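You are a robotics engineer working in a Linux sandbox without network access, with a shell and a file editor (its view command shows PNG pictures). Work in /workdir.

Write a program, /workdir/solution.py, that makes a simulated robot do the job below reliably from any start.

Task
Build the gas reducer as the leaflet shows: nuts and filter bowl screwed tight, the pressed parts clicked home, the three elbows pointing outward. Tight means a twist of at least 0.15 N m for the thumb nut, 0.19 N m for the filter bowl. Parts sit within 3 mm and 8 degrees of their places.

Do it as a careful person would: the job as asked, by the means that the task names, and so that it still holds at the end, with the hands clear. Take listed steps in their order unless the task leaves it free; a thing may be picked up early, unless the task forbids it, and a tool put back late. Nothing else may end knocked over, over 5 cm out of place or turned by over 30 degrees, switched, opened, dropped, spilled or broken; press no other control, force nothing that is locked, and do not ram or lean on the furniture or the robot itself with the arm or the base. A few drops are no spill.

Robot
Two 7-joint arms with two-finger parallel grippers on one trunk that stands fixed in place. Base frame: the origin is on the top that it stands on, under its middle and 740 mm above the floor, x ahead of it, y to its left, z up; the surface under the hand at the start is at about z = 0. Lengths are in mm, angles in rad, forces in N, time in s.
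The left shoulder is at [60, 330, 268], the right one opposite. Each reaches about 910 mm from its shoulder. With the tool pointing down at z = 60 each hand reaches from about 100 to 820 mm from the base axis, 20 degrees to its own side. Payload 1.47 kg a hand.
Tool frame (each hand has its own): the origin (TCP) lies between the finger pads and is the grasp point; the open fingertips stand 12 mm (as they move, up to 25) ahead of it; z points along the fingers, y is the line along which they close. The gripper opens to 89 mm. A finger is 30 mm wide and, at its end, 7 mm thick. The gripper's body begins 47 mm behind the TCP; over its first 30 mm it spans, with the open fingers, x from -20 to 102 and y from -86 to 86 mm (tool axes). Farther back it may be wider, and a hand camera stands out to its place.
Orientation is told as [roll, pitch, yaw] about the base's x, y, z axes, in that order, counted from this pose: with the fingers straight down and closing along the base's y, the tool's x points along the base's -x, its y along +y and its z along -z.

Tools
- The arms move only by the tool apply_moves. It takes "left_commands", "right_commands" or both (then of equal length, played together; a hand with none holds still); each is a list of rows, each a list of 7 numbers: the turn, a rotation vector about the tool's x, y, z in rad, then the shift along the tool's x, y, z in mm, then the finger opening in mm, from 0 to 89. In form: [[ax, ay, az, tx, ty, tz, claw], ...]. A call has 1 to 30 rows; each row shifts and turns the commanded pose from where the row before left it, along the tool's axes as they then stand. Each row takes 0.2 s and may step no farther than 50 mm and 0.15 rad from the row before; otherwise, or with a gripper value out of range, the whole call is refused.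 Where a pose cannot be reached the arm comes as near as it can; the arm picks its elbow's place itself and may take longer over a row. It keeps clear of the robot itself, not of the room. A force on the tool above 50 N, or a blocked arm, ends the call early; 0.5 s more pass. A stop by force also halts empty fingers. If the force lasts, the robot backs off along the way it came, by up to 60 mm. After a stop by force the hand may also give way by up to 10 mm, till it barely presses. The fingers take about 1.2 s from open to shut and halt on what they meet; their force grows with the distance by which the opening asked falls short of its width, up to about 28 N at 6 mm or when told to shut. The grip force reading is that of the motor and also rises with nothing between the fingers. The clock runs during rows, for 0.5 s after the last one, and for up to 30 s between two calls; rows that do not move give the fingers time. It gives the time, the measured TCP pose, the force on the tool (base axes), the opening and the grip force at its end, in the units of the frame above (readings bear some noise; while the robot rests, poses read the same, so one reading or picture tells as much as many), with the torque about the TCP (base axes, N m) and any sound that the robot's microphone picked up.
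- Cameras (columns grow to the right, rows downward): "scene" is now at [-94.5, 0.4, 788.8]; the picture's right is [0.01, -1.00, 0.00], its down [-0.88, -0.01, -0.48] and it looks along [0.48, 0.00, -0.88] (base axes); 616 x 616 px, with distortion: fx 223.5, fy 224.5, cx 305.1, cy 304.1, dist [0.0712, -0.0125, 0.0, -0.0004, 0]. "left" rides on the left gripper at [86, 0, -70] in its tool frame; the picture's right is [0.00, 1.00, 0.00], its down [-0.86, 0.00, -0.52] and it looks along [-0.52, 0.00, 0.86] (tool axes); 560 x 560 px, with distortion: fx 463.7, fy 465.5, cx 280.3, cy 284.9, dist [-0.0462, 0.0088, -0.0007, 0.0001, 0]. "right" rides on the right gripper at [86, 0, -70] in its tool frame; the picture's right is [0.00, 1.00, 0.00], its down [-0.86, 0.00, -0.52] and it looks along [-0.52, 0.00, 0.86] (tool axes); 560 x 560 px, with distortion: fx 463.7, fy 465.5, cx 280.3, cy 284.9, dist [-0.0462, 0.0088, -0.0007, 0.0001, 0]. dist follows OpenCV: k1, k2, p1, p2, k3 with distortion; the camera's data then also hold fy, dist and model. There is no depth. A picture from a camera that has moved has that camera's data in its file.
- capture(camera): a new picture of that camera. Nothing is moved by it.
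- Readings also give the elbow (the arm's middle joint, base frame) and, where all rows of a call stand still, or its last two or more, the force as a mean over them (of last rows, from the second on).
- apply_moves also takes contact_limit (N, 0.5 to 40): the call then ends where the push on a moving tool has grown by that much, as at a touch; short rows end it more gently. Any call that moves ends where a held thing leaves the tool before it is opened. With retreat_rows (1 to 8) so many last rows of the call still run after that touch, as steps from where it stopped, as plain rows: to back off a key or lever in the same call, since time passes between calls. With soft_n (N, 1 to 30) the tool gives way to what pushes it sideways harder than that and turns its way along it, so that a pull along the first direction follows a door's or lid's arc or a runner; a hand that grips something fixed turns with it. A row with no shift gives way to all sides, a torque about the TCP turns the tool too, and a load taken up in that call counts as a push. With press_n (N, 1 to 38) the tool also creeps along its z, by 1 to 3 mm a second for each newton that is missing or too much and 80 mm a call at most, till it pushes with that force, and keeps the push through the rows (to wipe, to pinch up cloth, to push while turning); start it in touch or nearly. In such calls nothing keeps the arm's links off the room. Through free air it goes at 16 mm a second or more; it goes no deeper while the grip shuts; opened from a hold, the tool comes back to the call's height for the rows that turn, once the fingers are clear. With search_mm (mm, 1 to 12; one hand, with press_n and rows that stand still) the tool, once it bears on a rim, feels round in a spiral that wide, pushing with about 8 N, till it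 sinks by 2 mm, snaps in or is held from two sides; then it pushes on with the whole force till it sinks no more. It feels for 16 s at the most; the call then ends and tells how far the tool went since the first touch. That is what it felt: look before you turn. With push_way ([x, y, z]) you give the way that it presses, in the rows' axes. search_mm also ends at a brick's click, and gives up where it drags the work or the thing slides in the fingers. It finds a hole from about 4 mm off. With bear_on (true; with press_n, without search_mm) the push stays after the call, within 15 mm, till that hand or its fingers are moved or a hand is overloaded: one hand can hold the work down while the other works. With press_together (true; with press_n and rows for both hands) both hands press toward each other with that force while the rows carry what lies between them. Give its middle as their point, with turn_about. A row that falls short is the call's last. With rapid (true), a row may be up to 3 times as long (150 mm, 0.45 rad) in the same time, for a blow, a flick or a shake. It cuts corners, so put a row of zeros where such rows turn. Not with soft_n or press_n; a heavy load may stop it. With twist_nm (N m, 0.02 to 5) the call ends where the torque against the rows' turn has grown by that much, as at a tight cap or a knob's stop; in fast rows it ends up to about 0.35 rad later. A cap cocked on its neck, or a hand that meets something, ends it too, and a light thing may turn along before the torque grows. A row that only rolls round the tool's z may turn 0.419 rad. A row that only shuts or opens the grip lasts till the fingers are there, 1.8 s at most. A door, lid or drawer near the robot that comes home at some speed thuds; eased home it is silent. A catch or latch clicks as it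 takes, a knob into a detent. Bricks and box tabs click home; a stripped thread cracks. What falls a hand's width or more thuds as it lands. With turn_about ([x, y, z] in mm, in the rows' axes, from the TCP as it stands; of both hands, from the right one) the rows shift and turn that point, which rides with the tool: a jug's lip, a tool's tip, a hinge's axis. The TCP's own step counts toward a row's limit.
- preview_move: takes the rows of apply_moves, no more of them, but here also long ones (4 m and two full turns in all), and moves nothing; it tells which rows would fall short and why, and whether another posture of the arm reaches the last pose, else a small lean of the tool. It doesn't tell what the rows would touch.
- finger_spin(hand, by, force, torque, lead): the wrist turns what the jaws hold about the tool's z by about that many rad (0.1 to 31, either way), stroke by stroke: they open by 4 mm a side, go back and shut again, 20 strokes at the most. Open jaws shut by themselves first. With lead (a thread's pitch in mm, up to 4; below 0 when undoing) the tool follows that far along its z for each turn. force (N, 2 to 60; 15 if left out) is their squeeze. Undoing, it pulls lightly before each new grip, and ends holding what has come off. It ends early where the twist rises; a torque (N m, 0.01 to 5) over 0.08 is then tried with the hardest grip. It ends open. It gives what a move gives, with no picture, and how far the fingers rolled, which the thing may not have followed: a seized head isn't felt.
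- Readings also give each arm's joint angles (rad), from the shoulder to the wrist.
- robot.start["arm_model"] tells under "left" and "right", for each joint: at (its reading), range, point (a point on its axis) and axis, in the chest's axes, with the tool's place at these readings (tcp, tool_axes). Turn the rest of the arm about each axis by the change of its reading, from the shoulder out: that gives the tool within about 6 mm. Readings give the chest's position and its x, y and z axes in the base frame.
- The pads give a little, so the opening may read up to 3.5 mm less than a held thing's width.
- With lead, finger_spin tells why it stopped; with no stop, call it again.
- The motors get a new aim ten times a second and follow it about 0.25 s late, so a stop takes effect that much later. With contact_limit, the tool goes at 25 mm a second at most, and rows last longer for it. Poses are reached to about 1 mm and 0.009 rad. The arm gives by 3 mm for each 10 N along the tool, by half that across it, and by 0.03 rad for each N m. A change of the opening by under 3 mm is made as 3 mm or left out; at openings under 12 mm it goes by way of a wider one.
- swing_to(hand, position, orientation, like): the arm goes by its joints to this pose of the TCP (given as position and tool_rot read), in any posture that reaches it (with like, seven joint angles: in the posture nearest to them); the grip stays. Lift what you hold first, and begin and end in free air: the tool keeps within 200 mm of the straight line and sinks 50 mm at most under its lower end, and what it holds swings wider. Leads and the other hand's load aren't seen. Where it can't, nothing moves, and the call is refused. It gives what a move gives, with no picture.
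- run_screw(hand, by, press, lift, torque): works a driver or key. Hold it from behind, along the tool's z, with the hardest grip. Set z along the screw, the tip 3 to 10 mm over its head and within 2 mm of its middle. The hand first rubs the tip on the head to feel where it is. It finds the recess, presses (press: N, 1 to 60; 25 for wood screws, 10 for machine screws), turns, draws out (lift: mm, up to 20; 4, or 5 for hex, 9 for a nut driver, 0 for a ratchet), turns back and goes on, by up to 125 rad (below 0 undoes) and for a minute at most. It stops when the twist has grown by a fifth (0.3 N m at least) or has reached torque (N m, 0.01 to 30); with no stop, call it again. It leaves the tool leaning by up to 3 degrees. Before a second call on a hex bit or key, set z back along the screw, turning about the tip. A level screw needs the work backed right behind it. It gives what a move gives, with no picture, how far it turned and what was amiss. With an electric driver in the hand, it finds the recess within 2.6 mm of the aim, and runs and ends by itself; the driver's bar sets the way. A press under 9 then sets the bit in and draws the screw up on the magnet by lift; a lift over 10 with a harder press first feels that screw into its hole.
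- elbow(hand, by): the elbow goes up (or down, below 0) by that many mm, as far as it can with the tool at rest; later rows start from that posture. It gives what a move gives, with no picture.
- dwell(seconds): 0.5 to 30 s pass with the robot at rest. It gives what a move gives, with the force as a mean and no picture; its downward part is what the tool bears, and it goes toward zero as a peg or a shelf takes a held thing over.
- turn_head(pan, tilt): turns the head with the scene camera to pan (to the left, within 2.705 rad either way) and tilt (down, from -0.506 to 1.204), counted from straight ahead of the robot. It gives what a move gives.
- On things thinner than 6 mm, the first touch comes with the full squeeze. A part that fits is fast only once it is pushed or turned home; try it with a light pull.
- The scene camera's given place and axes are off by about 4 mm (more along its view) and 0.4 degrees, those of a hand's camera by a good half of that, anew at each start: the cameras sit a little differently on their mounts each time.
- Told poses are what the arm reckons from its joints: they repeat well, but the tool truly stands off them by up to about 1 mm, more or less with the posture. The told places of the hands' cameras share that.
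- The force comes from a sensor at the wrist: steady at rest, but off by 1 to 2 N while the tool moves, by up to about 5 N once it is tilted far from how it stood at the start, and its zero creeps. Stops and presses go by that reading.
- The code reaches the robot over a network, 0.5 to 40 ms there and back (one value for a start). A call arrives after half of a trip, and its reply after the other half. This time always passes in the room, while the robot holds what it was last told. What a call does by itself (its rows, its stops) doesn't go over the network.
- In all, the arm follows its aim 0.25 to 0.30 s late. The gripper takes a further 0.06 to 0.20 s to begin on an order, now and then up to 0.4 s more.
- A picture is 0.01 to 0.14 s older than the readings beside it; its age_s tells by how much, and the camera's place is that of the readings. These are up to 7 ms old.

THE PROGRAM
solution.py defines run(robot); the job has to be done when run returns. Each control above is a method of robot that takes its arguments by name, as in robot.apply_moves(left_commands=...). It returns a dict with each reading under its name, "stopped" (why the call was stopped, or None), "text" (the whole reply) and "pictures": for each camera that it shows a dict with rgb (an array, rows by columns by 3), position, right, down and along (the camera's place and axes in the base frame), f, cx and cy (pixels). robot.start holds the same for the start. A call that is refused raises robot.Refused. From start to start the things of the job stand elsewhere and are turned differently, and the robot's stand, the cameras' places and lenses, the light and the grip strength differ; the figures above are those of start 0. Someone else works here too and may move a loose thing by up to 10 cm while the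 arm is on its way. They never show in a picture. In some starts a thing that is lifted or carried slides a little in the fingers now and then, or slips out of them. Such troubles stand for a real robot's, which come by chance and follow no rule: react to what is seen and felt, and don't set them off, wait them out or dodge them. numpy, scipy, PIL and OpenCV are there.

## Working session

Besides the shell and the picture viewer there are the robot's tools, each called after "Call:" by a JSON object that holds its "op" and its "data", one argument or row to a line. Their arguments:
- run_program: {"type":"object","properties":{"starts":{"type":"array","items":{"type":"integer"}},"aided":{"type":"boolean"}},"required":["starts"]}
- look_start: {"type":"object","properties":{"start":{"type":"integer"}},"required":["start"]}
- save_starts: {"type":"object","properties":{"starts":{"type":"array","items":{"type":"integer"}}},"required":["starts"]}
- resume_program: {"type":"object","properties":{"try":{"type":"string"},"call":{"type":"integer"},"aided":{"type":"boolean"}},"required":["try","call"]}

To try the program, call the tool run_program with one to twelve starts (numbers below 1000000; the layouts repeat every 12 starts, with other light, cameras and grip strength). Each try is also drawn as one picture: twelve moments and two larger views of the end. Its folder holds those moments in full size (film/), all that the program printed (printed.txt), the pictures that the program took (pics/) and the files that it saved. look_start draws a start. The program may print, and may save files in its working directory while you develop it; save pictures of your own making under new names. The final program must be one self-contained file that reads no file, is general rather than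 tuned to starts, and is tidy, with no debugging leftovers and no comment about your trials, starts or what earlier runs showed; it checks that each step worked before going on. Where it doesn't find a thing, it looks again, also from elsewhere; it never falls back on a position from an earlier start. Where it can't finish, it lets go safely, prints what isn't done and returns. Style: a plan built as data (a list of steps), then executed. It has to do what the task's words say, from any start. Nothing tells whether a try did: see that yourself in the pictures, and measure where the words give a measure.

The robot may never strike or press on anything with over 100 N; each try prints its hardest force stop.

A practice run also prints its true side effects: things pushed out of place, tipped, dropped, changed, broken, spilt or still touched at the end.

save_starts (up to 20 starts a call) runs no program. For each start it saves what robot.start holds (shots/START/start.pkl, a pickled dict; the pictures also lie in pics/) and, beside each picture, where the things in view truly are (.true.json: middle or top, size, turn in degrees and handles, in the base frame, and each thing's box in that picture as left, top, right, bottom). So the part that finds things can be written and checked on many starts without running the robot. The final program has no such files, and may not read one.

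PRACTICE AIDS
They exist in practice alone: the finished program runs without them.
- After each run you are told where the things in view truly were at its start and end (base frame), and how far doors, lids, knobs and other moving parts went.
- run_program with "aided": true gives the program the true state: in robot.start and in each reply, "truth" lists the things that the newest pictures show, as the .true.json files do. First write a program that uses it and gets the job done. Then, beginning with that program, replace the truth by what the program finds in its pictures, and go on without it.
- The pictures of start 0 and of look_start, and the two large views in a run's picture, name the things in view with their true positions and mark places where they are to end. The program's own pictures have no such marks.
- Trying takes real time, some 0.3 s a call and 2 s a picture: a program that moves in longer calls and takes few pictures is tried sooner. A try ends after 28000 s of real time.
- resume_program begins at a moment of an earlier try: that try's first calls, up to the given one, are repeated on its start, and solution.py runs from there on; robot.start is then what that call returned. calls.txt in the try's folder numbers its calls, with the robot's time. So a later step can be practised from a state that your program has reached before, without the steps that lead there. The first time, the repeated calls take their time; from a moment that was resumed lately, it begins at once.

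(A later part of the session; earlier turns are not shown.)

```bash
cd /workdir && cat dev/src/50_bench.py
```

```text
# ---------------------------------------------------------------- looking round

class Bench:
    """Both arms, and what their cameras have found on the table."""

    def __init__(self, robot):
        self.robot = robot
        self.arms = [Arm(robot, side) for side in ("left", "right")]
        self.busy = list(self.arms)
        self.trunk = [(HEAD_POLE, Pose())] + [(FOOT_ZONE, Pose(arm.chain.foot)) for arm in self.arms]
        self.outline = None
        self.fixtures = {}
        self.loose = []
        self.built = {}  # step: the pose of its part on the body
        self.tried = []  # the (arm, tool pose) pairs already used for the step in work

    @property
    def body(self):
        return self.fixtures[BODY]

    def assembly(self, without=None):
        return [(step.kind.shape, self.body @ pose) for step, pose in self.built.items() if step is not without]

    def things(self, without=None):
        return [*self.trunk, *self.fixtures.items(), *self.assembly(without),
                *(part.thing for part in self.loose if part is not without)]

    def withdraw(self, arm):
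        """Lifts the hand, and what it holds, till there is room round it."""
        outline, things = arm.outline(), self.things()
        for rise in range(0, 121, 10):
            balls = placed(outline, arm.aim.raised(rise))
            if lowest(balls) > TRAVEL_HEIGHT - 3 and clearance(balls, things) > 8:
                break
        if rise:
            arm.rise(rise, rest=2)

    def park(self, arm):
        self.withdraw(arm)
        for radius, bearing, height in ((430, 0.75, 330), (380, 0.6, 300), (480, 1.0, 280)):
            path = arm.route(arm.chain.from_polar((radius, bearing * arm.sign, height, 0, 0, np.pi)), self.things())
            if path:
                arm.travel(path, rest=0)
                arm.tidy_elbow()
                self.busy = [other for other in self.busy if other is not arm]
                return
            outward = unit((arm.aim.p - arm.chain.foot) * (1, 1, 0)) * np.clip(450 - arm.chain.polar(arm.aim)[0], -60, 60)
            path = arm.way_back(self.things()) or straight(arm.aim, arm.aim.raised(50).shifted(outward))
            arm.send(arm.rows(path) + arm.still(2), contact_limit=8)
            if arm.pose.p[2] > 200:
                arm.tidy_elbow()
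        raise Trouble(f"the {arm.side} arm finds no way to its side")

    def use(self, arm):
        for other in self.busy:
            if other is not arm:
                self.park(other)
        self.busy = [arm]

    def go(self, arm, goal, then=()):
        self.use(arm)
        path = arm.route(goal, self.things(), then, tries=2)
        if path:
            self.tried.append((arm, goal))
            arm.travel(path)
        return bool(path)

    def staleness(self, arm, pose):
        """A price for doing once more what has been tried already."""
        return sum(6 * np.exp(-(norm(pose.p - old.p) / 50) ** 2 - (norm(pose.R - old.R) / 1.3) ** 2)
                   for other, old in self.tried if other is arm)

    def effort(self, arm, pose):
        """A rough price for bringing this arm to the pose."""
        radius = norm((pose((0, 0, -190)) - arm.chain.foot)[:2])
        roll = arm.chain.polar(pose)[5] - np.pi
        return (max(0, 290 - radius, radius - 540) / 100) ** 2 + (roll / 2.4) ** 4 + sum(arm.chain.crowding([pose])) / 15

    def watch(self, point, distance, tilts=(0.0, 0.3, -0.3), along=None, arms=None, without=None):
        """A picture of the point from the handiest viewpoint, if possible looking along the given heading."""
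        things = self.things(without)
        options = []
        for arm, yaw, (rank, tilt) in itertools.product(arms or self.arms, yaws(16), enumerate(tilts)):
            goal = viewpoint(point, distance, yaw, tilt)
            price = self.effort(arm, goal) + self.staleness(arm, goal) + rank
            price += (arm not in self.busy) * 0.8 + abs(wrap(yaw - arm.pose.yaw)) / 6
            if along:
                price += 3 * min(abs(wrap(yaw - wanted)) for wanted in along)
            options.append((price, arm, goal))
        for _, arm, goal in sorted(options, key=first):
            balls = placed(hand_balls(89), goal)
            if lowest(balls) < TRAVEL_HEIGHT or clearance(balls, things) < 12 or not arm.chain.reaches(goal, things):
                continue
            if any(shape.hides(pose.inv(goal(LENS_PLACE)), pose.inv([point]))[0] for shape, pose in things):
                continue
            arm.claw = 89.0
            if self.go(arm, goal):
                return arm.look()
        return None

    def links(self, view):
        return [link for arm in self.arms for link in arm.links(with_hand=arm.mount is not view.mount)]

    def find_fixtures(self):
        """Finds the table, the body, the leaflet and the parts plate with the head's camera."""
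        for arm in self.busy:
            self.park(arm)
        for pan in (None, 0.0, 0.5, -0.5):
            if pan is not None:
                self.robot.turn_head(pan=pan, tilt=1.0)
            view = View(self.robot.capture(camera="scene")["pictures"]["scene"], Mount())
            self.outline, self.fixtures = table_outline(view), {}
            for shape, rows in ((BODY, (220, 420)), (LEAFLET, (480, 660)), (BLOCK, (220, 420))):
                if self.outline is not None:
                    scan = Scan(view, self.outline, self.things() + self.links(view))
                    found = scan.locate(shape, [vec(x, y, shape.half[2]) for x in rows for y in range(-500, 501, 200)])
                    dbg('fixture', found.pose.p, round(found.pose.yaw, 2), round(found.score, 2))
                    if found.score > 0.45:
                        self.fixtures[shape] = found.pose
            if len(self.fixtures) == 3:
                return
        if BODY not in self.fixtures or LEAFLET not in self.fixtures:
            raise Trouble("the reducer's body and its leaflet are not both in sight")

    def calibrate(self, arm):
        """Learns how the hand's camera sits, and where the body is, from pictures of it; returns these."""
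        ahead = heading(self.body.p - arm.chain.foot) + np.pi
        views = [self.watch(self.body((0, 0, RIM_TOP)), distance, tilts, [ahead + roll], [arm])
                 for distance, roll, tilts in ((200, 1.6, (0, 0.2)), (300, 0, (LENS_TILT, 0.3, 0)),
                                               (200, -1.6, (-0.2, 0, 0.2)))]
        views = sorted(filter(None, views), key=lambda view: view.pose.p[2])
        if len(views) < 2:
            raise Trouble(f"the {arm.side} camera cannot be brought over the body")
        turns = [turn(EZ * yaw) @ self.body.R for yaw in np.linspace(-0.1, 0.1, 9)]
        scan = Scan(views[-1], self.outline, self.trunk)
        pose = max(scan.placings(BODY, turns, self.body(BODY.middle), 40), key=first)[1]
        pose = fit(BODY, pose, views[-1:], (10, 10, 0, 0, 0, 0.05), (10, 6, 3)).pose
        for reaches in ((12, 8, 5, 3, 2, 2), (24, 18, 12, 8, 5, 3, 2, 2)):
            arm.mount.error = Pose()
            found = fit(BODY, pose, views, (5, 5, 0.4, 0, 0, 0.03), reaches, mount=arm.mount)
            dbg('calibrate', arm.side, found.pose.p, round(found.score, 2), arm.mount.error.p)
            if found.score > 0.55:
                shift = (found.pose.p - self.body.p) * (1, 1, 0)
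                self.fixtures = {shape: pose.shifted(shift) for shape, pose in self.fixtures.items()}
                self.fixtures[BODY] = found.pose
                return views
        raise Trouble(f"the body does not show clearly to the {arm.side} camera")

    def scan(self, view):
        if BLOCK in self.fixtures and view.sees(self.fixtures[BLOCK](BLOCK.corners)).mean() > 0.6:
            found = fit(BLOCK, self.fixtures[BLOCK], [view], (5, 5, 0, 0, 0, 0.03), (12, 6, 3))
            if found.score > 0.5:
                self.fixtures[BLOCK] = found.pose
        screens = [(HEAD_POLE, Pose()), *self.links(view), (LEAFLET, self.fixtures[LEAFLET])]
        stands = [(shape, pose) for shape, pose in self.fixtures.items() if shape is not LEAFLET]
        return Scan(view, self.outline, screens, stands + self.assembly())

    def take_in(self, view):
        """Brings the list of loose parts up to date with a picture, and returns the parts wholly shown in it."""
        scan = self.scan(view)
        fresh = [part for part in scan.parts(KINDS) if not self.behind_leaflet(part.middle[None])[0]]
        whole = [part for part in fresh if part.whole]
        self.loose = whole + [part for part in self.loose if not any(map(part.overlaps, whole))
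                              and not scan.shows(part.pose(part.kind.shape.balls[:, :3])).all()]
        self.loose += [part for part in fresh if not any(map(part.overlaps, self.loose))]
        dbg('seen', *(f'{p.kind.name}{p.middle[:2].round()}{p.pose.axis[2]:.0f}{"" if p.whole else "?"}' for p in fresh))
        return [part for part in fresh if part in self.loose]

    def behind_leaflet(self, points):
        x, y, _ = self.fixtures[LEAFLET].inv(points).T
        return (x > -5) & (np.abs(y) < 225)

    def survey(self, near, reach, enough):
        """Looks the table over from above, from near a point outward, until enough() or all of it is seen."""
        corner, a, _, b = self.outline
        u, v = (np.linspace(0.03, 0.97, int(norm(side - corner) / 20)) for side in (a, b))
        cells = (corner + u[:, None, None] * (a - corner) + v[:, None] * (b - corner)).reshape(-1, 2)
        cells = np.c_[cells, np.full(len(cells), 15.0)]
        ranges = np.array([np.linalg.norm(cells - pose.p, axis=1) for _, pose in self.trunk])
        cells = cells[(ranges.min(0) > 95) & (ranges[1:].min(0) < 760) & (cells[:, 0] > 0) & ~self.behind_leaflet(cells)
                      & (np.linalg.norm(cells - self.body.p, axis=1) > 90)]
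        nearness, unseen = 1 / (1 + (np.linalg.norm(cells - near, axis=1) / reach) ** 4), np.ones(len(cells))
        close = np.linalg.norm(cells[::3, None, :2] - cells[:, :2], axis=2) < 190
        for _ in range(18):
            if enough() or (close @ unseen).max() < 8:
                return
            weights = nearness * unseen ** 2
            handy = 1 + 2.0 * (cells[::3, 1] * self.busy[0].sign > -60 if self.busy else 0)
            around = close[np.argmax(close @ weights * handy)]
            target = cells[np.linalg.norm(cells - np.average(cells[around], 0, weights[around]), axis=1).argmin()]
            view = self.watch(target, 400, (LENS_TILT, 0.3, 0.0))
            unseen[around] *= 0.4
            if view:
                self.take_in(view)
                unseen[self.scan(view).shows(cells, margin=22)] = 0

    def inspect(self, part):
        """Looks at a part closely; returns the picture and what shows in it."""
        lengthwise = [heading(part.pose.axis), heading(-part.pose.axis)] if abs(part.pose.axis[2]) < 0.5 else None
        for distance in (205, 270):
            view = self.watch(part.middle, distance, along=None if part.kind.folds else lengthwise, without=part)
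            if view:
                self.loose = [other for other in self.loose if other is not part]
                return view, self.take_in(view)
        return None, []

    def find(self, kind, near):
        """A loose part of this kind, freshly seen from close by."""
        tried = []

        def suspects():
            parts = [part for part in self.loose if part.odds.get(kind, 0) > 0.6
                     and sum(norm(part.middle - spot) < 15 for spot in tried) < 1 + (part.kind is kind)]
            return sorted(parts, key=lambda part: (-part.odds[kind], not part.whole, norm(part.middle - near)))

        for _ in range(8):
            self.survey(near, 130, suspects)
            if not suspects():
                break
            suspect = suspects()[0]
            near = suspect.middle
            tried.append(near)
            view, parts = self.inspect(suspect)
            for part in parts:
                if part.kind is kind and norm(part.middle - near) < 25:
                    part.view = view
                    return part
        raise Trouble(f"no {kind.name} is to be seen")
```

```bash
cd /workdir && cat dev/src/60_job.py
```

```text
# ---------------------------------------------------------------- handling parts

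TILTS = (0.0, 0.3, -0.3, 0.45, -0.45, 0.6, -0.6, 0.8, 0.95, 1.08)
SLACKS = (9.0, 5.5, 3.2)  # by how much the fingers open to let go, as the room allows
HIGHEST_RELEASE = 15.0  # over the table, where a tilted hand can't get lower with a part that it has turned over


@dataclass
class Grasp:
    tool: Pose
    pinch: Pinch
    tilt: float
    aside: float
    cramped: bool  # close to the robot, a tilted hand holds back a little and comes and goes aslant
    opening: float = 0.0

    def above(self, by):
        return self.tool.raised(by).shifted(-1.3 * by * self.cramped * self.tool.axis * (1, 1, 0))

    @property
    def headroom(self):
        return max(45.0, TRAVEL_HEIGHT + 3 - lowest(placed(hand_balls(round(self.opening)), self.tool)))

    @property
    def lifted(self):
        return self.above(TRAVEL_HEIGHT + 3)


def grasp_at(pose, pinch, yaw, tilt, aside, cramped=False):
    """The grasp whose pads reach down past the pinch's middle with their end or, if tilted, with a corner."""
    middle = pose(pinch.middle)
    depth = min(pinch.depth * (1 if abs(pose.axis[2]) > 0.9 else 1.2), middle[2] - 1.6)
    from_side = min(15.0, depth * (0.85 if cramped else 0.5) / max(abs(np.sin(tilt)), 1e-6))
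    from_end = (depth - from_side * abs(np.sin(tilt))) / np.cos(tilt)
    R = attitude(yaw, tilt)
    on_pad = vec((from_side - 15) * np.sign(tilt) + aside, 0, tip_reach(pinch.width) - from_end)
    return Grasp(Pose(middle - R @ on_pad, R), pinch, tilt, aside, cramped)


def grasps(pinches, pose, tilts, cramped=False):
    for pinch in pinches:
        if pinch.way is None and abs(pose.axis[2]) > 0.95:
            ways = yaws(24)
        else:
            way = unit(pose.R @ pinch.way if pinch.way else np.cross(pose.axis, EZ))
            ways = yaws(2) + heading(way) - np.pi / 2 if abs(way[2]) < 0.45 else ()
        for yaw, tilt, aside in itertools.product(ways, tilts, {pinch.aside, -pinch.aside}):
            if not (tilt and aside):
                yield grasp_at(pose, pinch, yaw, tilt, aside, cramped and abs(tilt) < 0.7)


def squared(held, pinch):
    """The part's pose in the hand once the pads have closed on it."""
    way = held.R @ pinch.way if pinch.way else EY - held.axis * held.axis[1]
    middle = held(pinch.middle)
    return held.turned(rotvec(swing(way, EY * np.sign(way[1]))), middle).shifted(-EY * middle[1])


def seen_in_hand(kind, pose, view):
    """A held part's pose, corrected a little, or a lot where the picture shows that it has slid or rolled."""
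    middle, pivot = pose(kind.shape.middle), view.tool.R[:, 1]
    sight = unit(middle - view.pose.p)
    own = unit(pose.axis - pivot * (pose.axis @ pivot)) if kind.folds else view.tool.axis
    axes = np.c_[np.cross(pivot, own), pivot, own]
    firm = fit(kind.shape, pose, [view], (1, 1, 1, 0.004, 0.015, 0.008 * bool(kind.folds)), (5, 3, 2), axes=axes)
    guesses = [pose]
    if firm.score < 0.6:
        turns = [0 * own, 0.2 * pivot, -0.2 * pivot] + [own * angle for angle in (-0.2, -0.1, 0.1, 0.2) if kind.folds]
        guesses = [pose.turned(by, middle).raised(-drop) for by in turns for drop in (0, 3, 7)]
    slid = best_fit(fit(kind.shape, guess, [view], (2, 1, 2, 0.02, 0.07, 0.07 * bool(kind.folds)), (10, 6, 4, 3, 2),
                        axes=axes) for guess in guesses)
    change = rotvec(slid.pose.R @ firm.pose.R.T)
    moved = norm(np.cross(slid.pose(kind.shape.middle) - firm.pose(kind.shape.middle), sight))
    moved += norm(change) * kind.shape.radius
    for f in firm, slid: dbg('hold', (f.pose(kind.shape.middle) - middle) @ view.tool.R, rotvec(f.pose.R @ pose.R.T) @ axes * 57.3, round(f.score, 2))
    if moved > 1 and slid.score > firm.score + max(0.1, 0.7 * norm(change)):
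        dbg('slid')
        return slid.pose
    return firm.pose.shifted(sight * (sight @ (middle - firm.pose(kind.shape.middle))))


def room_to_open(tool, width, slack, things):
    """The gap round a hand that lets go here; the palm is to keep farther off than the fingers."""
    balls = placed(np.r_[hand_balls(round(width)), hand_balls(round(width + slack))], tool)
    fingers, palm = balls[balls[:, 3] < 8], balls[balls[:, 3] > 8]
    return min(clearance(fingers, things, 5), lowest(fingers) + 1, clearance(palm, things, 10) - 5, lowest(palm) - 5)


def shortfall(tool, width):
    """By how much a hand has to stay above this pose to keep off the table."""
    balls = placed(hand_balls(round(width)), tool)
    return max(0.0, 0.5 - lowest(balls), 8 - lowest(balls[balls[:, 3] > 8]))


@dataclass
class Move:
    arm: Arm
    grasp: Grasp
    goal: Pose  # of the part
    rise: float  # from how far above the goal it comes straight down
    price: float
    effort: float
    path: list = None


@dataclass
class Sweep:
    """Tool poses that an empty hand is to go through, coming down on the first."""
    tools: list
    opening: float
    price: float = 0.0


class Hands(Bench):
    """Picking parts up, carrying them and putting them down."""

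    def options(self, part, goals, rise, tilts, things):
        """Moves of the part to one of the (price, pose) goals with room and reach at both ends, the handiest first."""
        kind, ends, options = part.kind, {}, []
        cramped = clearance(placed(kind.shape.balls, part.pose), self.trunk, 40) < 40
        for grasp in grasps(kind.pinches, part.pose, tilts, cramped):
            width = grasp.pinch.width
            for grasp.opening in (width + 14, width + 8):
                balls = placed(hand_balls(round(grasp.opening)), *map(grasp.above, (0, 12, 30, 60)))
                room = clearance(balls, things, 7)
                if room > 4:
                    break
            if room < 1.5 or lowest(balls[balls[:, 3] > 8]) < 6 or clearance(balls, [part.thing], 1) < 0.5:
                continue
            in_part = squared(grasp.tool.inv @ part.pose, grasp.pinch).inv
            first_price = 4 / room + (grasp.opening < width + 10) * 0.5 + kind.pinches.index(grasp.pinch)
            starts = [(arm, self.effort(arm, grasp.tool), self.staleness(arm, grasp.tool) + 0.6 * (arm not in self.busy))
                      for arm in self.arms]
            for price, goal in goals:
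                tool = goal @ in_part
                lean = angle_between(tool.axis, -EZ)
                if lean > 1.0:
                    continue
                key = (*tool.p.round(), *tool.R[:, 1:].ravel().round(2), width)
                if key not in ends:
                    lift = shortfall(tool, width)
                    room = room_to_open(tool.raised(lift), width, SLACKS[-1], things)
                    ends[key] = lift, room, [self.effort(arm, tool) for arm in self.arms]
                lift, room, efforts = ends[key]
                if room > 0.3 and lift < HIGHEST_RELEASE:
                    price += 8 / (room + 0.5) + 4 * (grasp.tilt ** 2 + 1.5 * lean ** 2) + 1.5 * (lean > 0.1) + lift
                    price += first_price + norm(rotvec(tool.R @ grasp.tool.R.T)) / 5
                    goal, tool = goal.raised(lift), tool.raised(lift)
                    options += [(Move(arm, grasp, goal, rise, price + extra + a + b, a + b), tool, key)
                                for (arm, a, extra), b in zip(starts, efforts)]
        known = {}
        for move, tool, key in sorted(options, key=lambda option: option[0].price):
            grasp, chain = move.grasp, move.arm.chain
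            for name, poses in ((id(grasp), (grasp.tool, grasp.lifted)), (key, (tool, tool.raised(rise)))):
                if (chain, name) not in known:
                    known[chain, name] = all(chain.reaches(pose, things) for pose in poses)
                if not known[chain, name]:
                    break
            else:
                yield move, tool

    def choose(self, part, goals, rise, tilts=TILTS, easy=False):
        """The handiest move whose whole path is open; with easy, only one that strains no arm."""
        things, failed = self.things(without=part), []
        for move, tool in self.options(part, goals, rise, tilts, things):
            arm, grasp = move.arm, move.grasp
            if len(failed) > 30:
                break
            alike = sum(other is arm and norm(rotvec(R.T @ grasp.tool.R)) < 0.28 for other, R in failed)
            if alike >= 3 or easy and move.effort > 5:
                continue
            failed.append((arm, grasp.tool.R))
            loaded = np.r_[hand_balls(round(grasp.pinch.width)), placed(part.kind.shape.balls, tool.inv @ move.goal)]
            there = next(arm.routes(grasp.above(grasp.headroom), self.things(), (grasp.tool, grasp.lifted)), None)
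            back = there and next(arm.routes(tool.raised(rise), things, [tool], (grasp.lifted, there[2]), loaded), None)
            if back and not (easy and max(Chain.sprawl(there[2]), Chain.sprawl(back[2])) > 0.8):
                self.use(arm)
                if arm.permits(there[0], [grasp.tool]) and arm.permits(there[0], [grasp.lifted], *back[:2]):
                    move.path = there[0]
                    dbg('move', arm.side, 'yaw', round(grasp.tool.yaw, 2), 'tilt', grasp.tilt, 'open', grasp.opening, 'to', move.goal.p.round(), 'yaw', round(tool.yaw, 2), 'tries', len(failed), 'price', round(move.price, 1), 'effort', round(move.effort, 1), 'sprawl', round(Chain.sprawl(there[2]), 2), round(Chain.sprawl(back[2]), 2))
                    return move
        dbg('no move', len(failed))
        return None

    def still_there(self, part, pose, view, reaches):
        """The part's pose as this picture has it, provided that nobody has moved it."""
        seen = refit(part.kind, pose, [view], reaches, self.things(without=part))
        worth, shown = self.scan(view).worth(part.kind.shape, seen.pose)
        dbg('there', seen.pose.p - pose.p, round(seen.score, 2), round(worth / max(shown, 1), 2))
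        if seen.score < (0.3 if worth > 0.25 * shown else 0.55) or norm(seen.pose.p - pose.p) > 5:
            raise Trouble(f"the {part.kind.name} is no longer where it was")
        return seen.pose

    def pick(self, part, move):
        arm, grasp, kind, others = move.arm, move.grasp, part.kind, self.things(without=part)
        self.tried.append((arm, grasp.tool))
        arm.claw = grasp.opening
        arm.travel(move.path, rest=3)
        above = arm.look()
        rocking = 0.003 if abs(part.pose.axis[2]) > 0.999 else 0.08
        pose = self.still_there(part, part.pose, above, (12, 8, 5, 3, 2))
        pose = refit(kind, pose, [above, part.view], (5, 3, 2), others, rocking).pose
        pose = refit(kind, pose, [above], (3, 2), others).pose
        alike = [other.tool for other in grasps([grasp.pinch], pose, [grasp.tilt], grasp.cramped)
                 if other.aside == grasp.aside]
        tool = grasp.tool = min(alike, key=lambda other: norm(other.R - grasp.tool.R), default=grasp.tool)
        arm.line(grasp.above(grasp.headroom - 10))
        if arm.line(tool, rest=3, contact_limit=6)["stopped"] and arm.pose.p[2] > tool.p[2] + 1.5:
            raise Trouble(f"the fingers met something over the {kind.name}")
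        between = arm.look()
        self.still_there(part, pose, between, (8, 5, 3, 2))
        freedom = (3, 3, 0.5 + 10 * rocking, rocking, rocking, 0.05 if kind.folds or rocking > 0.01 else 0)
        pose = fit(kind.shape, pose, [above, between], freedom, (5, 3, 2, 2), others).pose
        dbg('between', pose(kind.shape.middle), 'up', pose.R[2], 'off', arm.pose.p - tool.p)
        held = squared(arm.pose.inv @ pose, grasp.pinch)
        arm.grip(grasp.pinch.width - grasp.pinch.squeeze)
        dbg('width', round(arm.width - grasp.pinch.width, 1))
        if not -3.2 < arm.width - grasp.pinch.width < 4.8:
            arm.grip(grasp.opening)
            raise Trouble(f"the fingers did not close on the {kind.name} as they should")
        self.loose.remove(part)
        arm.load = Part(kind, held)
        self.carry(arm, straight(arm.aim, grasp.lifted, step=20), rest=0)

    def carry(self, arm, path, rest=3):
        name, width = arm.load.kind.name, arm.width
        try:
            arm.travel(path, rest)
        except Trouble:
            if arm.load:
                raise
        if not arm.load or arm.width < width - 4:
            arm.load = None
            raise Trouble(f"the {name} slipped out of the fingers")

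    def bring(self, arm, goal, rise):
        """Carries the held part to rise above the goal and sees how it sits in the fingers there."""
        tool = goal @ arm.load.pose.inv
        path = arm.route(tool.raised(rise), self.things(), [tool])
        if not path:
            self.park(arm)
            self.use(arm)
            path = arm.load and arm.route(tool.raised(rise), self.things(), [tool])
        if not path:
            raise Trouble("the part could not be brought to its place")
        self.carry(arm, path)
        view = arm.look()
        arm.load.pose = arm.pose.inv @ seen_in_hand(arm.load.kind, arm.pose @ arm.load.pose, view)
        return view

    def let_go(self, arm):
        """Opens the fingers and lifts them off; returns where the part was left."""
        part, things = Part(arm.load.kind, arm.pose @ arm.load.pose), self.things()
        slack = next((s for s in SLACKS if room_to_open(arm.pose, arm.width, s, things) > 2), SLACKS[-1])
        arm.grip(arm.width + slack)
        arm.load = None
        rows = arm.rows([arm.aim.raised(up) for up in (5, 12, 24, 38, 52)]) + arm.still(1)
        arm.claw = min(89.0, arm.claw + 20)
        arm.send(rows + arm.still(3))
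        return part

    def free_spots(self, part):
        """Places on the table with room round them, the roomiest in both arms' reach first."""
        things, spots = self.things(without=part), []
        for x, y in itertools.product(range(165, 481, 35), range(-450, 451, 35)):
            spot = vec(x, y + self.body.p[1], 0)
            room = clearance(np.array([(*spot[:2], 8, 0)]), things, 130)
            reach = [norm(spot - arm.chain.foot) for arm in self.arms]
            if room > part.kind.shape.radius + 22 and cv2.pointPolygonTest(self.outline, tuple(spot[:2]), True) > 90:
                spots.append((min(abs(r - 450) for r in reach) / 3 + max(0, max(reach) - 680) / 3 - room, spot))
        chosen = []
        for _, spot in sorted(spots, key=first):
            if all(norm(spot - other) > 90 for other in chosen):
                chosen.append(spot)
        return chosen[:6]

    def set_down(self, arm, goal):
        self.bring(arm, goal, TRAVEL_HEIGHT + 3)
        tool = goal @ arm.load.pose.inv
        arm.line(Pose((*tool.p[:2], arm.aim.p[2]), tool.R))
        if arm.line(tool.raised(4), contact_limit=5)["stopped"]:
            raise Trouble("something is in the way on the table")
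        arm.feel(tool.raised(-5))
        if arm.load:
            part = self.let_go(arm)
            self.loose.append(Part(part.kind, part.pose, {part.kind: 1.0}))

    def put_aside(self, arm):
        """Lays what the hand holds on the table, the way up that comes easiest."""
        load, things, options = arm.load, self.things(), []
        for rank, spot in enumerate(self.free_spots(load)):
            for rest, spin, yaw in itertools.product(load.kind.rests, yaws(load.kind.folds or 24), yaws(8)):
                goal = load.kind.shape.resting(turn(EZ * yaw) @ rest @ turn(EZ * spin), spot)
                tool = goal @ load.pose.inv
                lean = angle_between(tool.axis, -EZ)
                if lean < 1.2 and abs(tool.R[2, 1]) < 0.3 and (not spin or abs(rest[2, 2]) < 0.99):
                    lift = shortfall(tool, arm.width)
                    price = self.effort(arm, tool) + lean + rank / 2 + 2 * (not load.kind.usual(rest)) + lift / 3
                    options.append((price + 3 * abs(tool.R[2, 1]), goal.raised(lift), tool.raised(lift)))
        for _, goal, tool in sorted(options, key=first)[:60]:
            if (room_to_open(tool, arm.width, SLACKS[-1], things) > 0 and arm.chain.reaches(tool, things)
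                    and arm.route(tool.raised(TRAVEL_HEIGHT + 3), things, [tool], tries=2)):
                return self.set_down(arm, goal)
        raise Trouble(f"there is no place to put the {load.kind.name} down")

    def detour(self, part, aims):
        """A move to where, and as, the part can be taken to its aims(pose); failing that, one that raises it."""
        kind, things, spots = part.kind, self.things(without=part), self.free_spots(part)
        now = min(kind.rests, key=lambda rest: norm(rest[2] - part.pose.R[2]) if kind.folds == 1
                  else abs(rest[2, 2] - part.pose.axis[2]))
        if kind.folds != 1 and abs(now[2, 2]) < 0.99:
            now = now @ turn(EZ * (heading(now[2]) - heading(part.pose.R[2])))
        better = [rest for rest in kind.rests
                  if rest[2, 2] > now[2, 2] + 0.2 and (kind.usual(rest) or abs(rest[2, 2]) < 0.1)][:3]
        for final, rests in ((True, [now] + better), (False, better)):
            goals = []
            for (rank, spot), rest in itertools.product(enumerate(spots), rests):
                plain = abs(rest[2, 2]) > 0.95 and not kind.folds
                for yaw in yaws(1 if plain else 8):
                    goal = kind.shape.resting(turn(EZ * yaw) @ rest, spot)
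                    onward = next(self.options(Part(kind, goal), *aims(goal), things), None) if final else None
                    if (onward or not final) and norm(spot - part.middle) + 60 * norm(goal.axis - part.pose.axis) > 50:
                        price = rank / 3 + (onward[0].price + onward[0].effort if onward else 0)
                        goals.append([(price, goal.turned(EZ * spin, spot)) for spin in yaws(12 if plain else 1)])
            goals.sort(key=lambda alike: alike[0][0])
            move = goals and self.choose(part, sum(goals[:16 if final else 48], []), TRAVEL_HEIGHT + 3)
            if move:
                return move
        return None

    def stand_over(self, sweeps, without, frame=Pose()):
        """Brings a hand over the start of the handiest of the sweeps; returns that arm and that sweep."""
        things, options = self.things(without), []
        for sweep in sweeps:
            tools = [frame @ tool for tool in sweep.tools]
            balls = hand_balls(round(sweep.opening))
            hover = tools[0].raised(max(45.0, TRAVEL_HEIGHT + 3 - lowest(placed(balls, tools[0]))))
            swept = placed(balls, *tools, tools[0].raised(8), tools[0].raised(20), hover)
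            room = min(clearance(swept, things, 6), lowest(swept))
            for arm in self.arms if room > 0.8 else ():
                price = sweep.price + self.effort(arm, tools[0]) + self.effort(arm, tools[-1]) + self.staleness(arm, hover)
                price += 4 / room + (arm not in self.busy) + abs(wrap(hover.yaw - arm.pose.yaw)) / 3
                options.append((price, arm, sweep, hover, tools))
        in_reach = (option for option in sorted(options, key=first) if option[1].chain.reaches(option[4][0], things))
        for _, arm, sweep, hover, tools in itertools.islice(in_reach, 24):
            if self.go(arm, hover, tools):
                return arm, sweep
        raise Trouble(f"the {without.kind.name} cannot be reached from above")

    def drag_clear(self, part):
        """Draws a part away from what it lies against, with the shut fingertips on its top."""
        shape, things, sweeps = part.kind.shape, self.things(without=part), []
        top = vec(*part.pose(shape.weight_centre)[:2], part.pose(shape.corners)[:, 2].max())
        for way in yaws(16):
            gaps = [clearance(placed(shape.balls, part.pose.shifted(toward(way) * by).raised(4)), things, 90)
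                    for by in (0, 6, 20, 40)]
            if min(gaps[1:]) < min(gaps[0] - 0.5, 15):
                continue
            for roll, lean in itertools.product(yaws(4), (0, 0.6, -0.6)):
                R = attitude(way + roll) @ turn(EX * lean)
                start = Pose(top - R @ vec(0, 6.5 * np.sign(lean), tip_reach(0)), R)
                price = 3 * abs(np.cos(roll) if lean else np.sin(roll)) + 4 * bool(lean) - sum(np.sqrt(np.abs(gaps))) * 2
                sweeps.append(Sweep([start.shifted(toward(way) * by) for by in (0, 20, 40)], 0, price))
        arm, sweep = self.stand_over(sweeps, part)
        self.still_there(part, part.pose, arm.look(), (12, 8, 5, 3, 2))
        start, _, end = sweep.tools
        arm.grip(0)
        arm.line(start.raised(5), rest=2, contact_limit=5)
        if arm.feel(start.raised(-4)):
            rows = arm.rows(straight(arm.aim, arm.aim.shifted(end.p - start.p), 2)) + arm.still(4)
            arm.send(rows, press_n=4, push_way=(-arm.pose.R[2]).tolist())
            arm.relax()
        arm.rise(TRAVEL_HEIGHT, rest=2)
        part.pose = part.pose.shifted((end.p - start.p) * 0.75)
```

```bash
cd /workdir && cat dev/src/40_motion.py
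```

```text
# ---------------------------------------------------------------- the hand and what it must not meet

TRAVEL_HEIGHT = 62.0  # over the tallest loose part, wherever it may have been put


class Trouble(Exception):
    """A step did not go as meant; it may be tried again."""


def tip_reach(opening):
    """How far the fingertips stand ahead of the TCP."""
    return float(np.sqrt(55.0 ** 2 - (opening / 2 - 9) ** 2) - 30.0)


@lru_cache(maxsize=64)
def hand_balls(opening):
    """Balls (x, y, z, radius) in the tool frame that outline the hand."""
    tip, half = tip_reach(opening), opening / 2
    balls = []
    for side in (-1, 1):
        balls += [(x, side * (half + 3.3), tip - back, 3.4)
                  for x in np.linspace(-11.8, 11.8, 7) for back in (3.2, 7, 12, 19, 27, 36)]
        balls += [(x, side * (half + 9.8), tip - back, 3.3) for x in (-7, 0, 7) for back in (12, 17, 23, 30, 37)]
        balls += [(x, side * (half + 11), tip - 47, 7) for x in (-9, 0, 9)]
        balls += [(0, side * (half + out), tip - back, 9) for out, back in ((24, 61), (40, 71), (32, 86))]
    balls += [(0, y, z, r) for z, r, wide in ((-70, 24, 29), (-95, 31, 22), (-125, 38, 10)) for y in (-wide, 0, wide)]
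    balls += [(-44, y, z, 15) for y in (-7, 7) for z in (-92, -110)]
    balls += [(95, 0, -85, 20), (72, 0, -102, 12), (52, 0, -115, 12)]
    balls += [(0, 0, -160, 46), (0, 0, -200, 51), (0, 0, -242, 54)]
    return np.array(balls, float)


def placed(balls, *poses):
    return np.vstack([np.c_[pose(balls[:, :3]), balls[:, 3]] for pose in poses])


def clearance(balls, things, enough=20.0):
    """The least gap between the balls and any of the (shape, pose) pairs, counted up to enough."""
    gap = enough
    for shape, pose in things:
        local = (balls[:, :3] - pose.p) @ pose.R
        near = (np.abs(local - shape.middle) - shape.half).max(1) < balls[:, 3] + gap
        if near.any():
            distances, _ = shape.tree.query(local[near], distance_upper_bound=balls[near, 3].max() + gap)
            gap = min(gap, float((distances - balls[near, 3]).min()))
    return gap


def lowest(balls):
    return float((balls[:, 2] - balls[:, 3]).min())


# ---------------------------------------------------------------- arms

def straight(a, b, step=45.0, angle=0.14):
    """Poses from a (left out) to b, each within one row of the one before."""
    about = rotvec(a.R.T @ b.R)
    count = int(max(1, np.ceil(norm(b.p - a.p) / step), np.ceil(norm(about) / angle)))
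    return [Pose(a.p + (b.p - a.p) * t, a.R @ turn(about * t)) for t in np.arange(1, count + 1) / count]


def through(poses, **limits):
    return [pose for a, b in zip(poses, poses[1:]) for pose in straight(a, b, **limits)]


class Chain:
    """The arm's kinematics. Like the arm itself, it follows a path with the least joint motion."""

    def __init__(self, model, chest):
        self.zero = np.array(model["at"], float)
        self.range = np.array(model["range"], float)
        self.points = chest(model["point"])
        self.axes = unit(np.array(model["axis"], float) @ chest.R.T)
        self.tool = chest @ Pose(model["tcp"], np.array(model["tool_axes"]).T)
        self.foot = self.points[0] * (1, 1, 0)
        self.neighbour = SHOULDER_ZONE, Pose(self.foot * (1, -1, 0))

    def forward(self, q):
        R, t = np.eye(3), np.zeros(3)
        points, axes = np.empty((7, 3)), np.empty((7, 3))
        for i in range(7):
            points[i], axes[i] = R @ self.points[i] + t, R @ self.axes[i]
            R = R @ turn(self.axes[i] * (q[i] - self.zero[i]))
            t = points[i] - R @ self.points[i]
        return Pose(t, R) @ self.tool, points, axes

    def solve(self, q, goal, tidy=0):
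        """Joints near q that reach the goal; for the first tidy rounds the elbow is also drawn upright."""
        for i in range(tidy + 12):
            tool, points, axes = self.forward(q)
            error = np.r_[(goal.p - tool.p) / 1000, cv2.Rodrigues(goal.R @ tool.R.T)[0].ravel()]
            if i >= tidy and norm(error) < 3e-4:
                return q
            J = np.r_[np.cross(axes, tool.p - points).T / 1000, axes.T]
            wish = -0.3 * q * (0, 0, 1, 0, 0, 0, 0) * (i < tidy)
            step = wish + J.T @ np.linalg.solve(J @ J.T + 1e-5 * np.eye(6), error - J @ wish)
            q = q + step * min(1.0, 0.5 / max(norm(step), 1e-9))
        return None

    def slack(self, q):
        """How far the joints are from their limits, the arm from stretched, and the wrist from over the shoulder."""
        wrist = self.forward(q)[1][5] - self.foot
        return min(*(q - self.range[:, 0]), *(self.range[:, 1] - q), q[3] - 0.45, (norm(wrist[:2]) - 100) / 300)

    @staticmethod
    def sprawl(q):
        """How far the elbow lies over to one side, from 0 for upright to 1 for level."""
        return abs(np.sin(q[1]) * np.sin(q[2]))

    def follow(self, q, poses):
        """The joints along a path, or None where it runs into a limit."""
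        track, least = [], min(0.04, self.slack(q) - 0.005)
        for pose in poses:
            before, q = q, self.solve(q, pose)
            if q is None or np.abs(q - before).max() > 0.7 or self.slack(q) < least:
                return None
            track.append(q)
        return track

    def keeps_clear(self, track, things):
        balls = []
        for q in track:
            elbow, wrist, flange = self.forward(q)[1][[3, 5, 6]]
            balls += [(*point, 72) for point in np.linspace(elbow, wrist, 5)] + [(*flange, 55)]
        return lowest(np.array(balls)) > 15 and clearance(np.array(balls), things, 6) > 5

    def upright(self, pose):
        """The joints that give the pose with the elbow up, if any do."""
        q = vec(heading(pose((0, 0, -190)) - self.foot), 0.2, 0, 2.0, 0, 1.0, self.polar(pose)[5] - np.pi)
        q[[0, 6]] *= self.axes[0, 2], -self.axes[0, 2]
        return self.solve(q, pose, tidy=8)

    def reaches(self, pose, things):
        out = pose((0, 0, -190)) - self.foot
        if not 150 < norm(out[:2]) < 730 or clearance(placed(hand_balls(50), pose), [self.neighbour], 3) < 2:
            return False
        q = self.upright(pose)
        return q is not None and self.slack(q) > 0.06 and self.keeps_clear([q], things)

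    def polar(self, pose):
        """Radius, bearing and height about the arm's foot; then the tool's lean and roll from that bearing."""
        out = pose.p - self.foot
        bearing = heading(out)
        R = turn(-EZ * bearing) @ pose.R
        lean = swing(-EZ, R[:, 2])
        roll = Pose(R=lean.T @ R).yaw % (2 * np.pi)
        return vec(norm(out[:2]), bearing, out[2], *rotvec(lean)[:2], roll)

    def from_polar(self, values):
        radius, bearing, height, lean_x, lean_y, roll = values
        B = turn(EZ * bearing)
        return Pose(self.foot + B @ vec(radius, 0, height), B @ turn((lean_x, lean_y, 0)) @ attitude(roll))

    def crowding(self, poses):
        """By how much the hand comes nearer to the other arm or to the head's pole than the robot likes."""
        palms = np.array([pose((15, 0, -90))[:2] for pose in poses])
        posts = ((self.foot[:2] * (1, -1), 215), (np.zeros(2), 150))
        return np.array([max(0.0, room - np.linalg.norm(palms - post, axis=1).min()) for post, room in posts])

    def arcs(self, start, goal, laps):
        """Ways round the arm's foot from start to goal, the low and short ones first."""
        a, b = self.polar(start), self.polar(goal)
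        b[5] += 2 * np.pi * laps
        courses = [[a, b]]
        for rise in (0, 50, 110, 200):
            over_a, over_b = a.copy(), b.copy()
            over_a[2] = over_b[2] = max(a[2], b[2]) + rise
            ring = [np.r_[340, over_a[1:]], np.r_[340, over_b[1:]]]
            courses += [[a, over_a, over_b, b], [a, *ring, b], [a, over_a, *ring, over_b, b]]
        for stations in courses:
            poses = [start]
            for u, v in zip(stations, stations[1:]):
                d = v - u
                length = norm((d[0], d[1] * max(u[0], v[0]), d[2]))
                count = int(np.ceil(max(length / 44, norm((d[3], d[4], d[5] + d[1])) / 0.125) - 0.01))
                poses += [self.from_polar(u + d * (i + 1) / count) for i in range(count)]
            yield through(poses) or [goal]


class Arm:
    def __init__(self, robot, side):
        self.robot, self.side = robot, side
        start = robot.start
        chest = Pose(start["chest position"], np.array(start["chest axes"]).T)
        self.chain = Chain(start["arm_model"][side], chest)
        self.sign = float(np.sign(self.chain.foot[1]))
        self.mount = Mount()
        self.load = None  # the part in the fingers, with its pose in the tool frame
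        self.clicks = 0
        self.trail = []  # the last way travelled
        self.note(start)
        self.unloaded = self.force  # the force reading before the last touch
        self.claw = min(89.0, self.width)

    def note(self, reply):
        def read(name):
            return np.array(reply[f"{self.side}_{name}"], float)
        self.pose = Pose(read("position"), Rotation.from_euler("xyz", read("tool_rot")).as_matrix() @ DOWN)
        self.q, self.force, self.width = read("joint angles"), read("wrist_force"), float(read("grip_width"))
        self.aim = self.pose  # the commanded pose, from which rows count
        self.clicks += any(sound in reply["text"].partition("heard:")[2].partition("\n")[0] for sound in ("snap", "click"))
        if "left the tool" in (reply.get("stopped") or ""):
            self.load = None
        return reply

    def rows(self, poses):
        steps = [a.inv @ b for a, b in zip([self.aim] + poses, poses)]
        return [[*map(float, rotvec(step.R)), *map(float, step.p), float(self.claw)] for step in steps]

    def send(self, rows, **options):
        for i in range(0, len(rows), 30):
            aim, batch = self.aim, rows[i:i + 30]
            for row in batch:
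                aim = aim @ Pose(row[3:6], turn(row[:3]))
            reply = self.note(self.robot.apply_moves(**{f"{self.side}_commands": batch}, **options))
            if reply["stopped"] or "out of reach" in reply["text"]:
                break
            if np.any([row[:6] for row in batch[-2:]]):
                self.aim = aim
        return reply

    def still(self, count):
        return [[0.0] * 6 + [float(self.claw)]] * count

    def line(self, goal, step=45.0, rest=0, **options):
        return self.send(self.rows(straight(self.aim, goal, step)) + self.still(rest), **options)

    def rise(self, by, rest=0):
        return self.line(self.aim.raised(by), step=15, rest=rest)

    def feel(self, goal):
        """Creeps toward the goal and tells whether a touch stopped it."""
        self.unloaded = self.force
        return bool(self.line(goal, step=1.2, contact_limit=3)["stopped"])

    def push(self, force):
        """Presses down. The arm gives outward under load, so the push is aimed a little toward its foot."""
        way = unit(0.3 * unit((self.chain.foot - self.pose.p) * (1, 1, 0)) - EZ)
        return self.send(self.still(8), press_n=force, push_way=(way @ self.pose.R).tolist())

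    def relax(self):
        """Gives way till the tool bears no more than it did before the touch."""
        for _ in range(6):
            if norm(self.force - self.unloaded) > 1.6:
                self.line(self.aim.shifted((self.force - self.unloaded) * (0.2, 0.2, 0.36)), rest=3)

    def grip(self, opening):
        self.claw = float(np.clip(opening, 0, 89))
        return self.send(self.still(3))

    def look(self):
        picture = self.robot.capture(camera=self.side)["pictures"][self.side]
        return View(picture, self.mount, self.pose, self.width)

    def links(self, with_hand=True):
        """The arm as a row of (shape, pose) pairs."""
        joints = np.vstack([self.chain.forward(self.q)[1][[1, 2, 3, 5, 6]], self.pose((0, 0, -60))])
        joints = joints if with_hand else joints[:3]
        points = np.r_[joints, spread(joints[:-1], joints[1:], 60)[0]]
        return [(ARM_FOOT, Pose(self.chain.foot))] + [(ARM_LINK, Pose(point)) for point in points]

    def outline(self):
        balls = np.vstack([hand_balls(opening) for opening in {round(self.width), round(max(self.width, self.claw))}])
        return np.r_[balls, placed(self.load.kind.shape.balls, self.load.pose)] if self.load else balls

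    def permits(self, *legs):
        """Asks the robot whether it would keep clear of itself on these legs of a path."""
        legs = [leg for leg in legs if leg]
        stride = sum(map(len, legs)) // (30 - len(legs)) + 1
        poses = [pose for leg in legs for pose in leg[::-stride][::-1]]
        try:
            reply = self.robot.preview_move(**{f"{self.side}_commands": self.rows(poses)})
        except self.robot.Refused:
            return False
        return "fall short" not in reply["text"]

    def routes(self, goal, things, then=(), start=None, outline=None):
        """Clear ways to the goal, each with its straight sequel through the poses in then and the last joints."""
        pose, q = start or (self.aim, self.q)
        outline = self.outline() if outline is None else outline
        ends, things = placed(outline, pose, goal), [*things, self.chain.neighbour]
        room, height = clearance(ends, things, 16) - 1.5, min(lowest(ends) - 2, TRAVEL_HEIGHT)
        onward, crowding = through([goal, *then]), self.chain.crowding([pose, goal]) + 4
        roll = self.chain.polar(goal)[5] - self.chain.polar(pose)[5]
        for laps in (0, -np.sign(roll)):
            for path in self.chain.arcs(pose, goal, laps):
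                if (self.chain.crowding(path) > crowding).any():
                    continue
                swept = placed(outline, *through([pose] + path, step=14))
                if lowest(swept) < height or clearance(swept, things, room + 0.1) < room:
                    continue
                track = self.chain.follow(q, path + onward)
                if track and self.chain.keeps_clear(track[::-2], things):
                    yield path, onward, track[-1]
                elif laps:
                    break

    def route(self, goal, things, then=(), tries=12):
        ways = itertools.islice(self.routes(goal, things, then), tries)
        return next((path for path, onward, _ in ways if self.permits(path, onward)), None)

    def travel(self, path, rest=2):
        self.trail = [self.aim] + path
        reply = self.send(self.rows(path) + self.still(rest))
        if reply["stopped"]:
            raise Trouble(f"the {self.side} arm was stopped: {reply['stopped']}")
        if norm(self.pose.p - path[-1].p) > 12 or norm(rotvec(self.pose.R.T @ path[-1].R)) > 0.08:
            raise Trouble(f"the {self.side} arm fell short")

    def way_back(self, things):
        """The end of the last way travelled, backward, as far as it is clear."""
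        if not self.trail:
            return []
        here = int(np.argmin([norm(pose.p - self.aim.p) + 200 * norm(pose.R - self.aim.R) for pose in self.trail]))
        lift, outline = max(0.0, self.aim.p[2] - self.trail[here].p[2]), self.outline()
        path, self.trail = through([self.aim] + [pose.raised(lift) for pose in self.trail[here::-1][:10]]), []
        return list(itertools.takewhile(lambda pose: clearance(placed(outline, pose), things) > 10
                                        and lowest(placed(outline, pose)) > TRAVEL_HEIGHT - 10, path))

    @property
    def drift(self):
        """How far the shoulder's joints have strayed from the posture with the elbow up."""
        like = self.chain.upright(self.pose)
        return 0.0 if like is None else np.abs(like - self.q)[:3].max()

    def tidy_elbow(self):
        like = self.chain.upright(self.pose)
        if self.drift < 0.8 or self.chain.slack(like) < 0.05:
            return
        angles = Rotation.from_matrix(self.pose.R @ DOWN).as_euler("xyz")
        try:
            self.note(self.robot.swing_to(hand=self.side, position=self.pose.p.tolist(),
                                          orientation=angles.tolist(), like=like.tolist()))
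        except self.robot.Refused:
            pass
```

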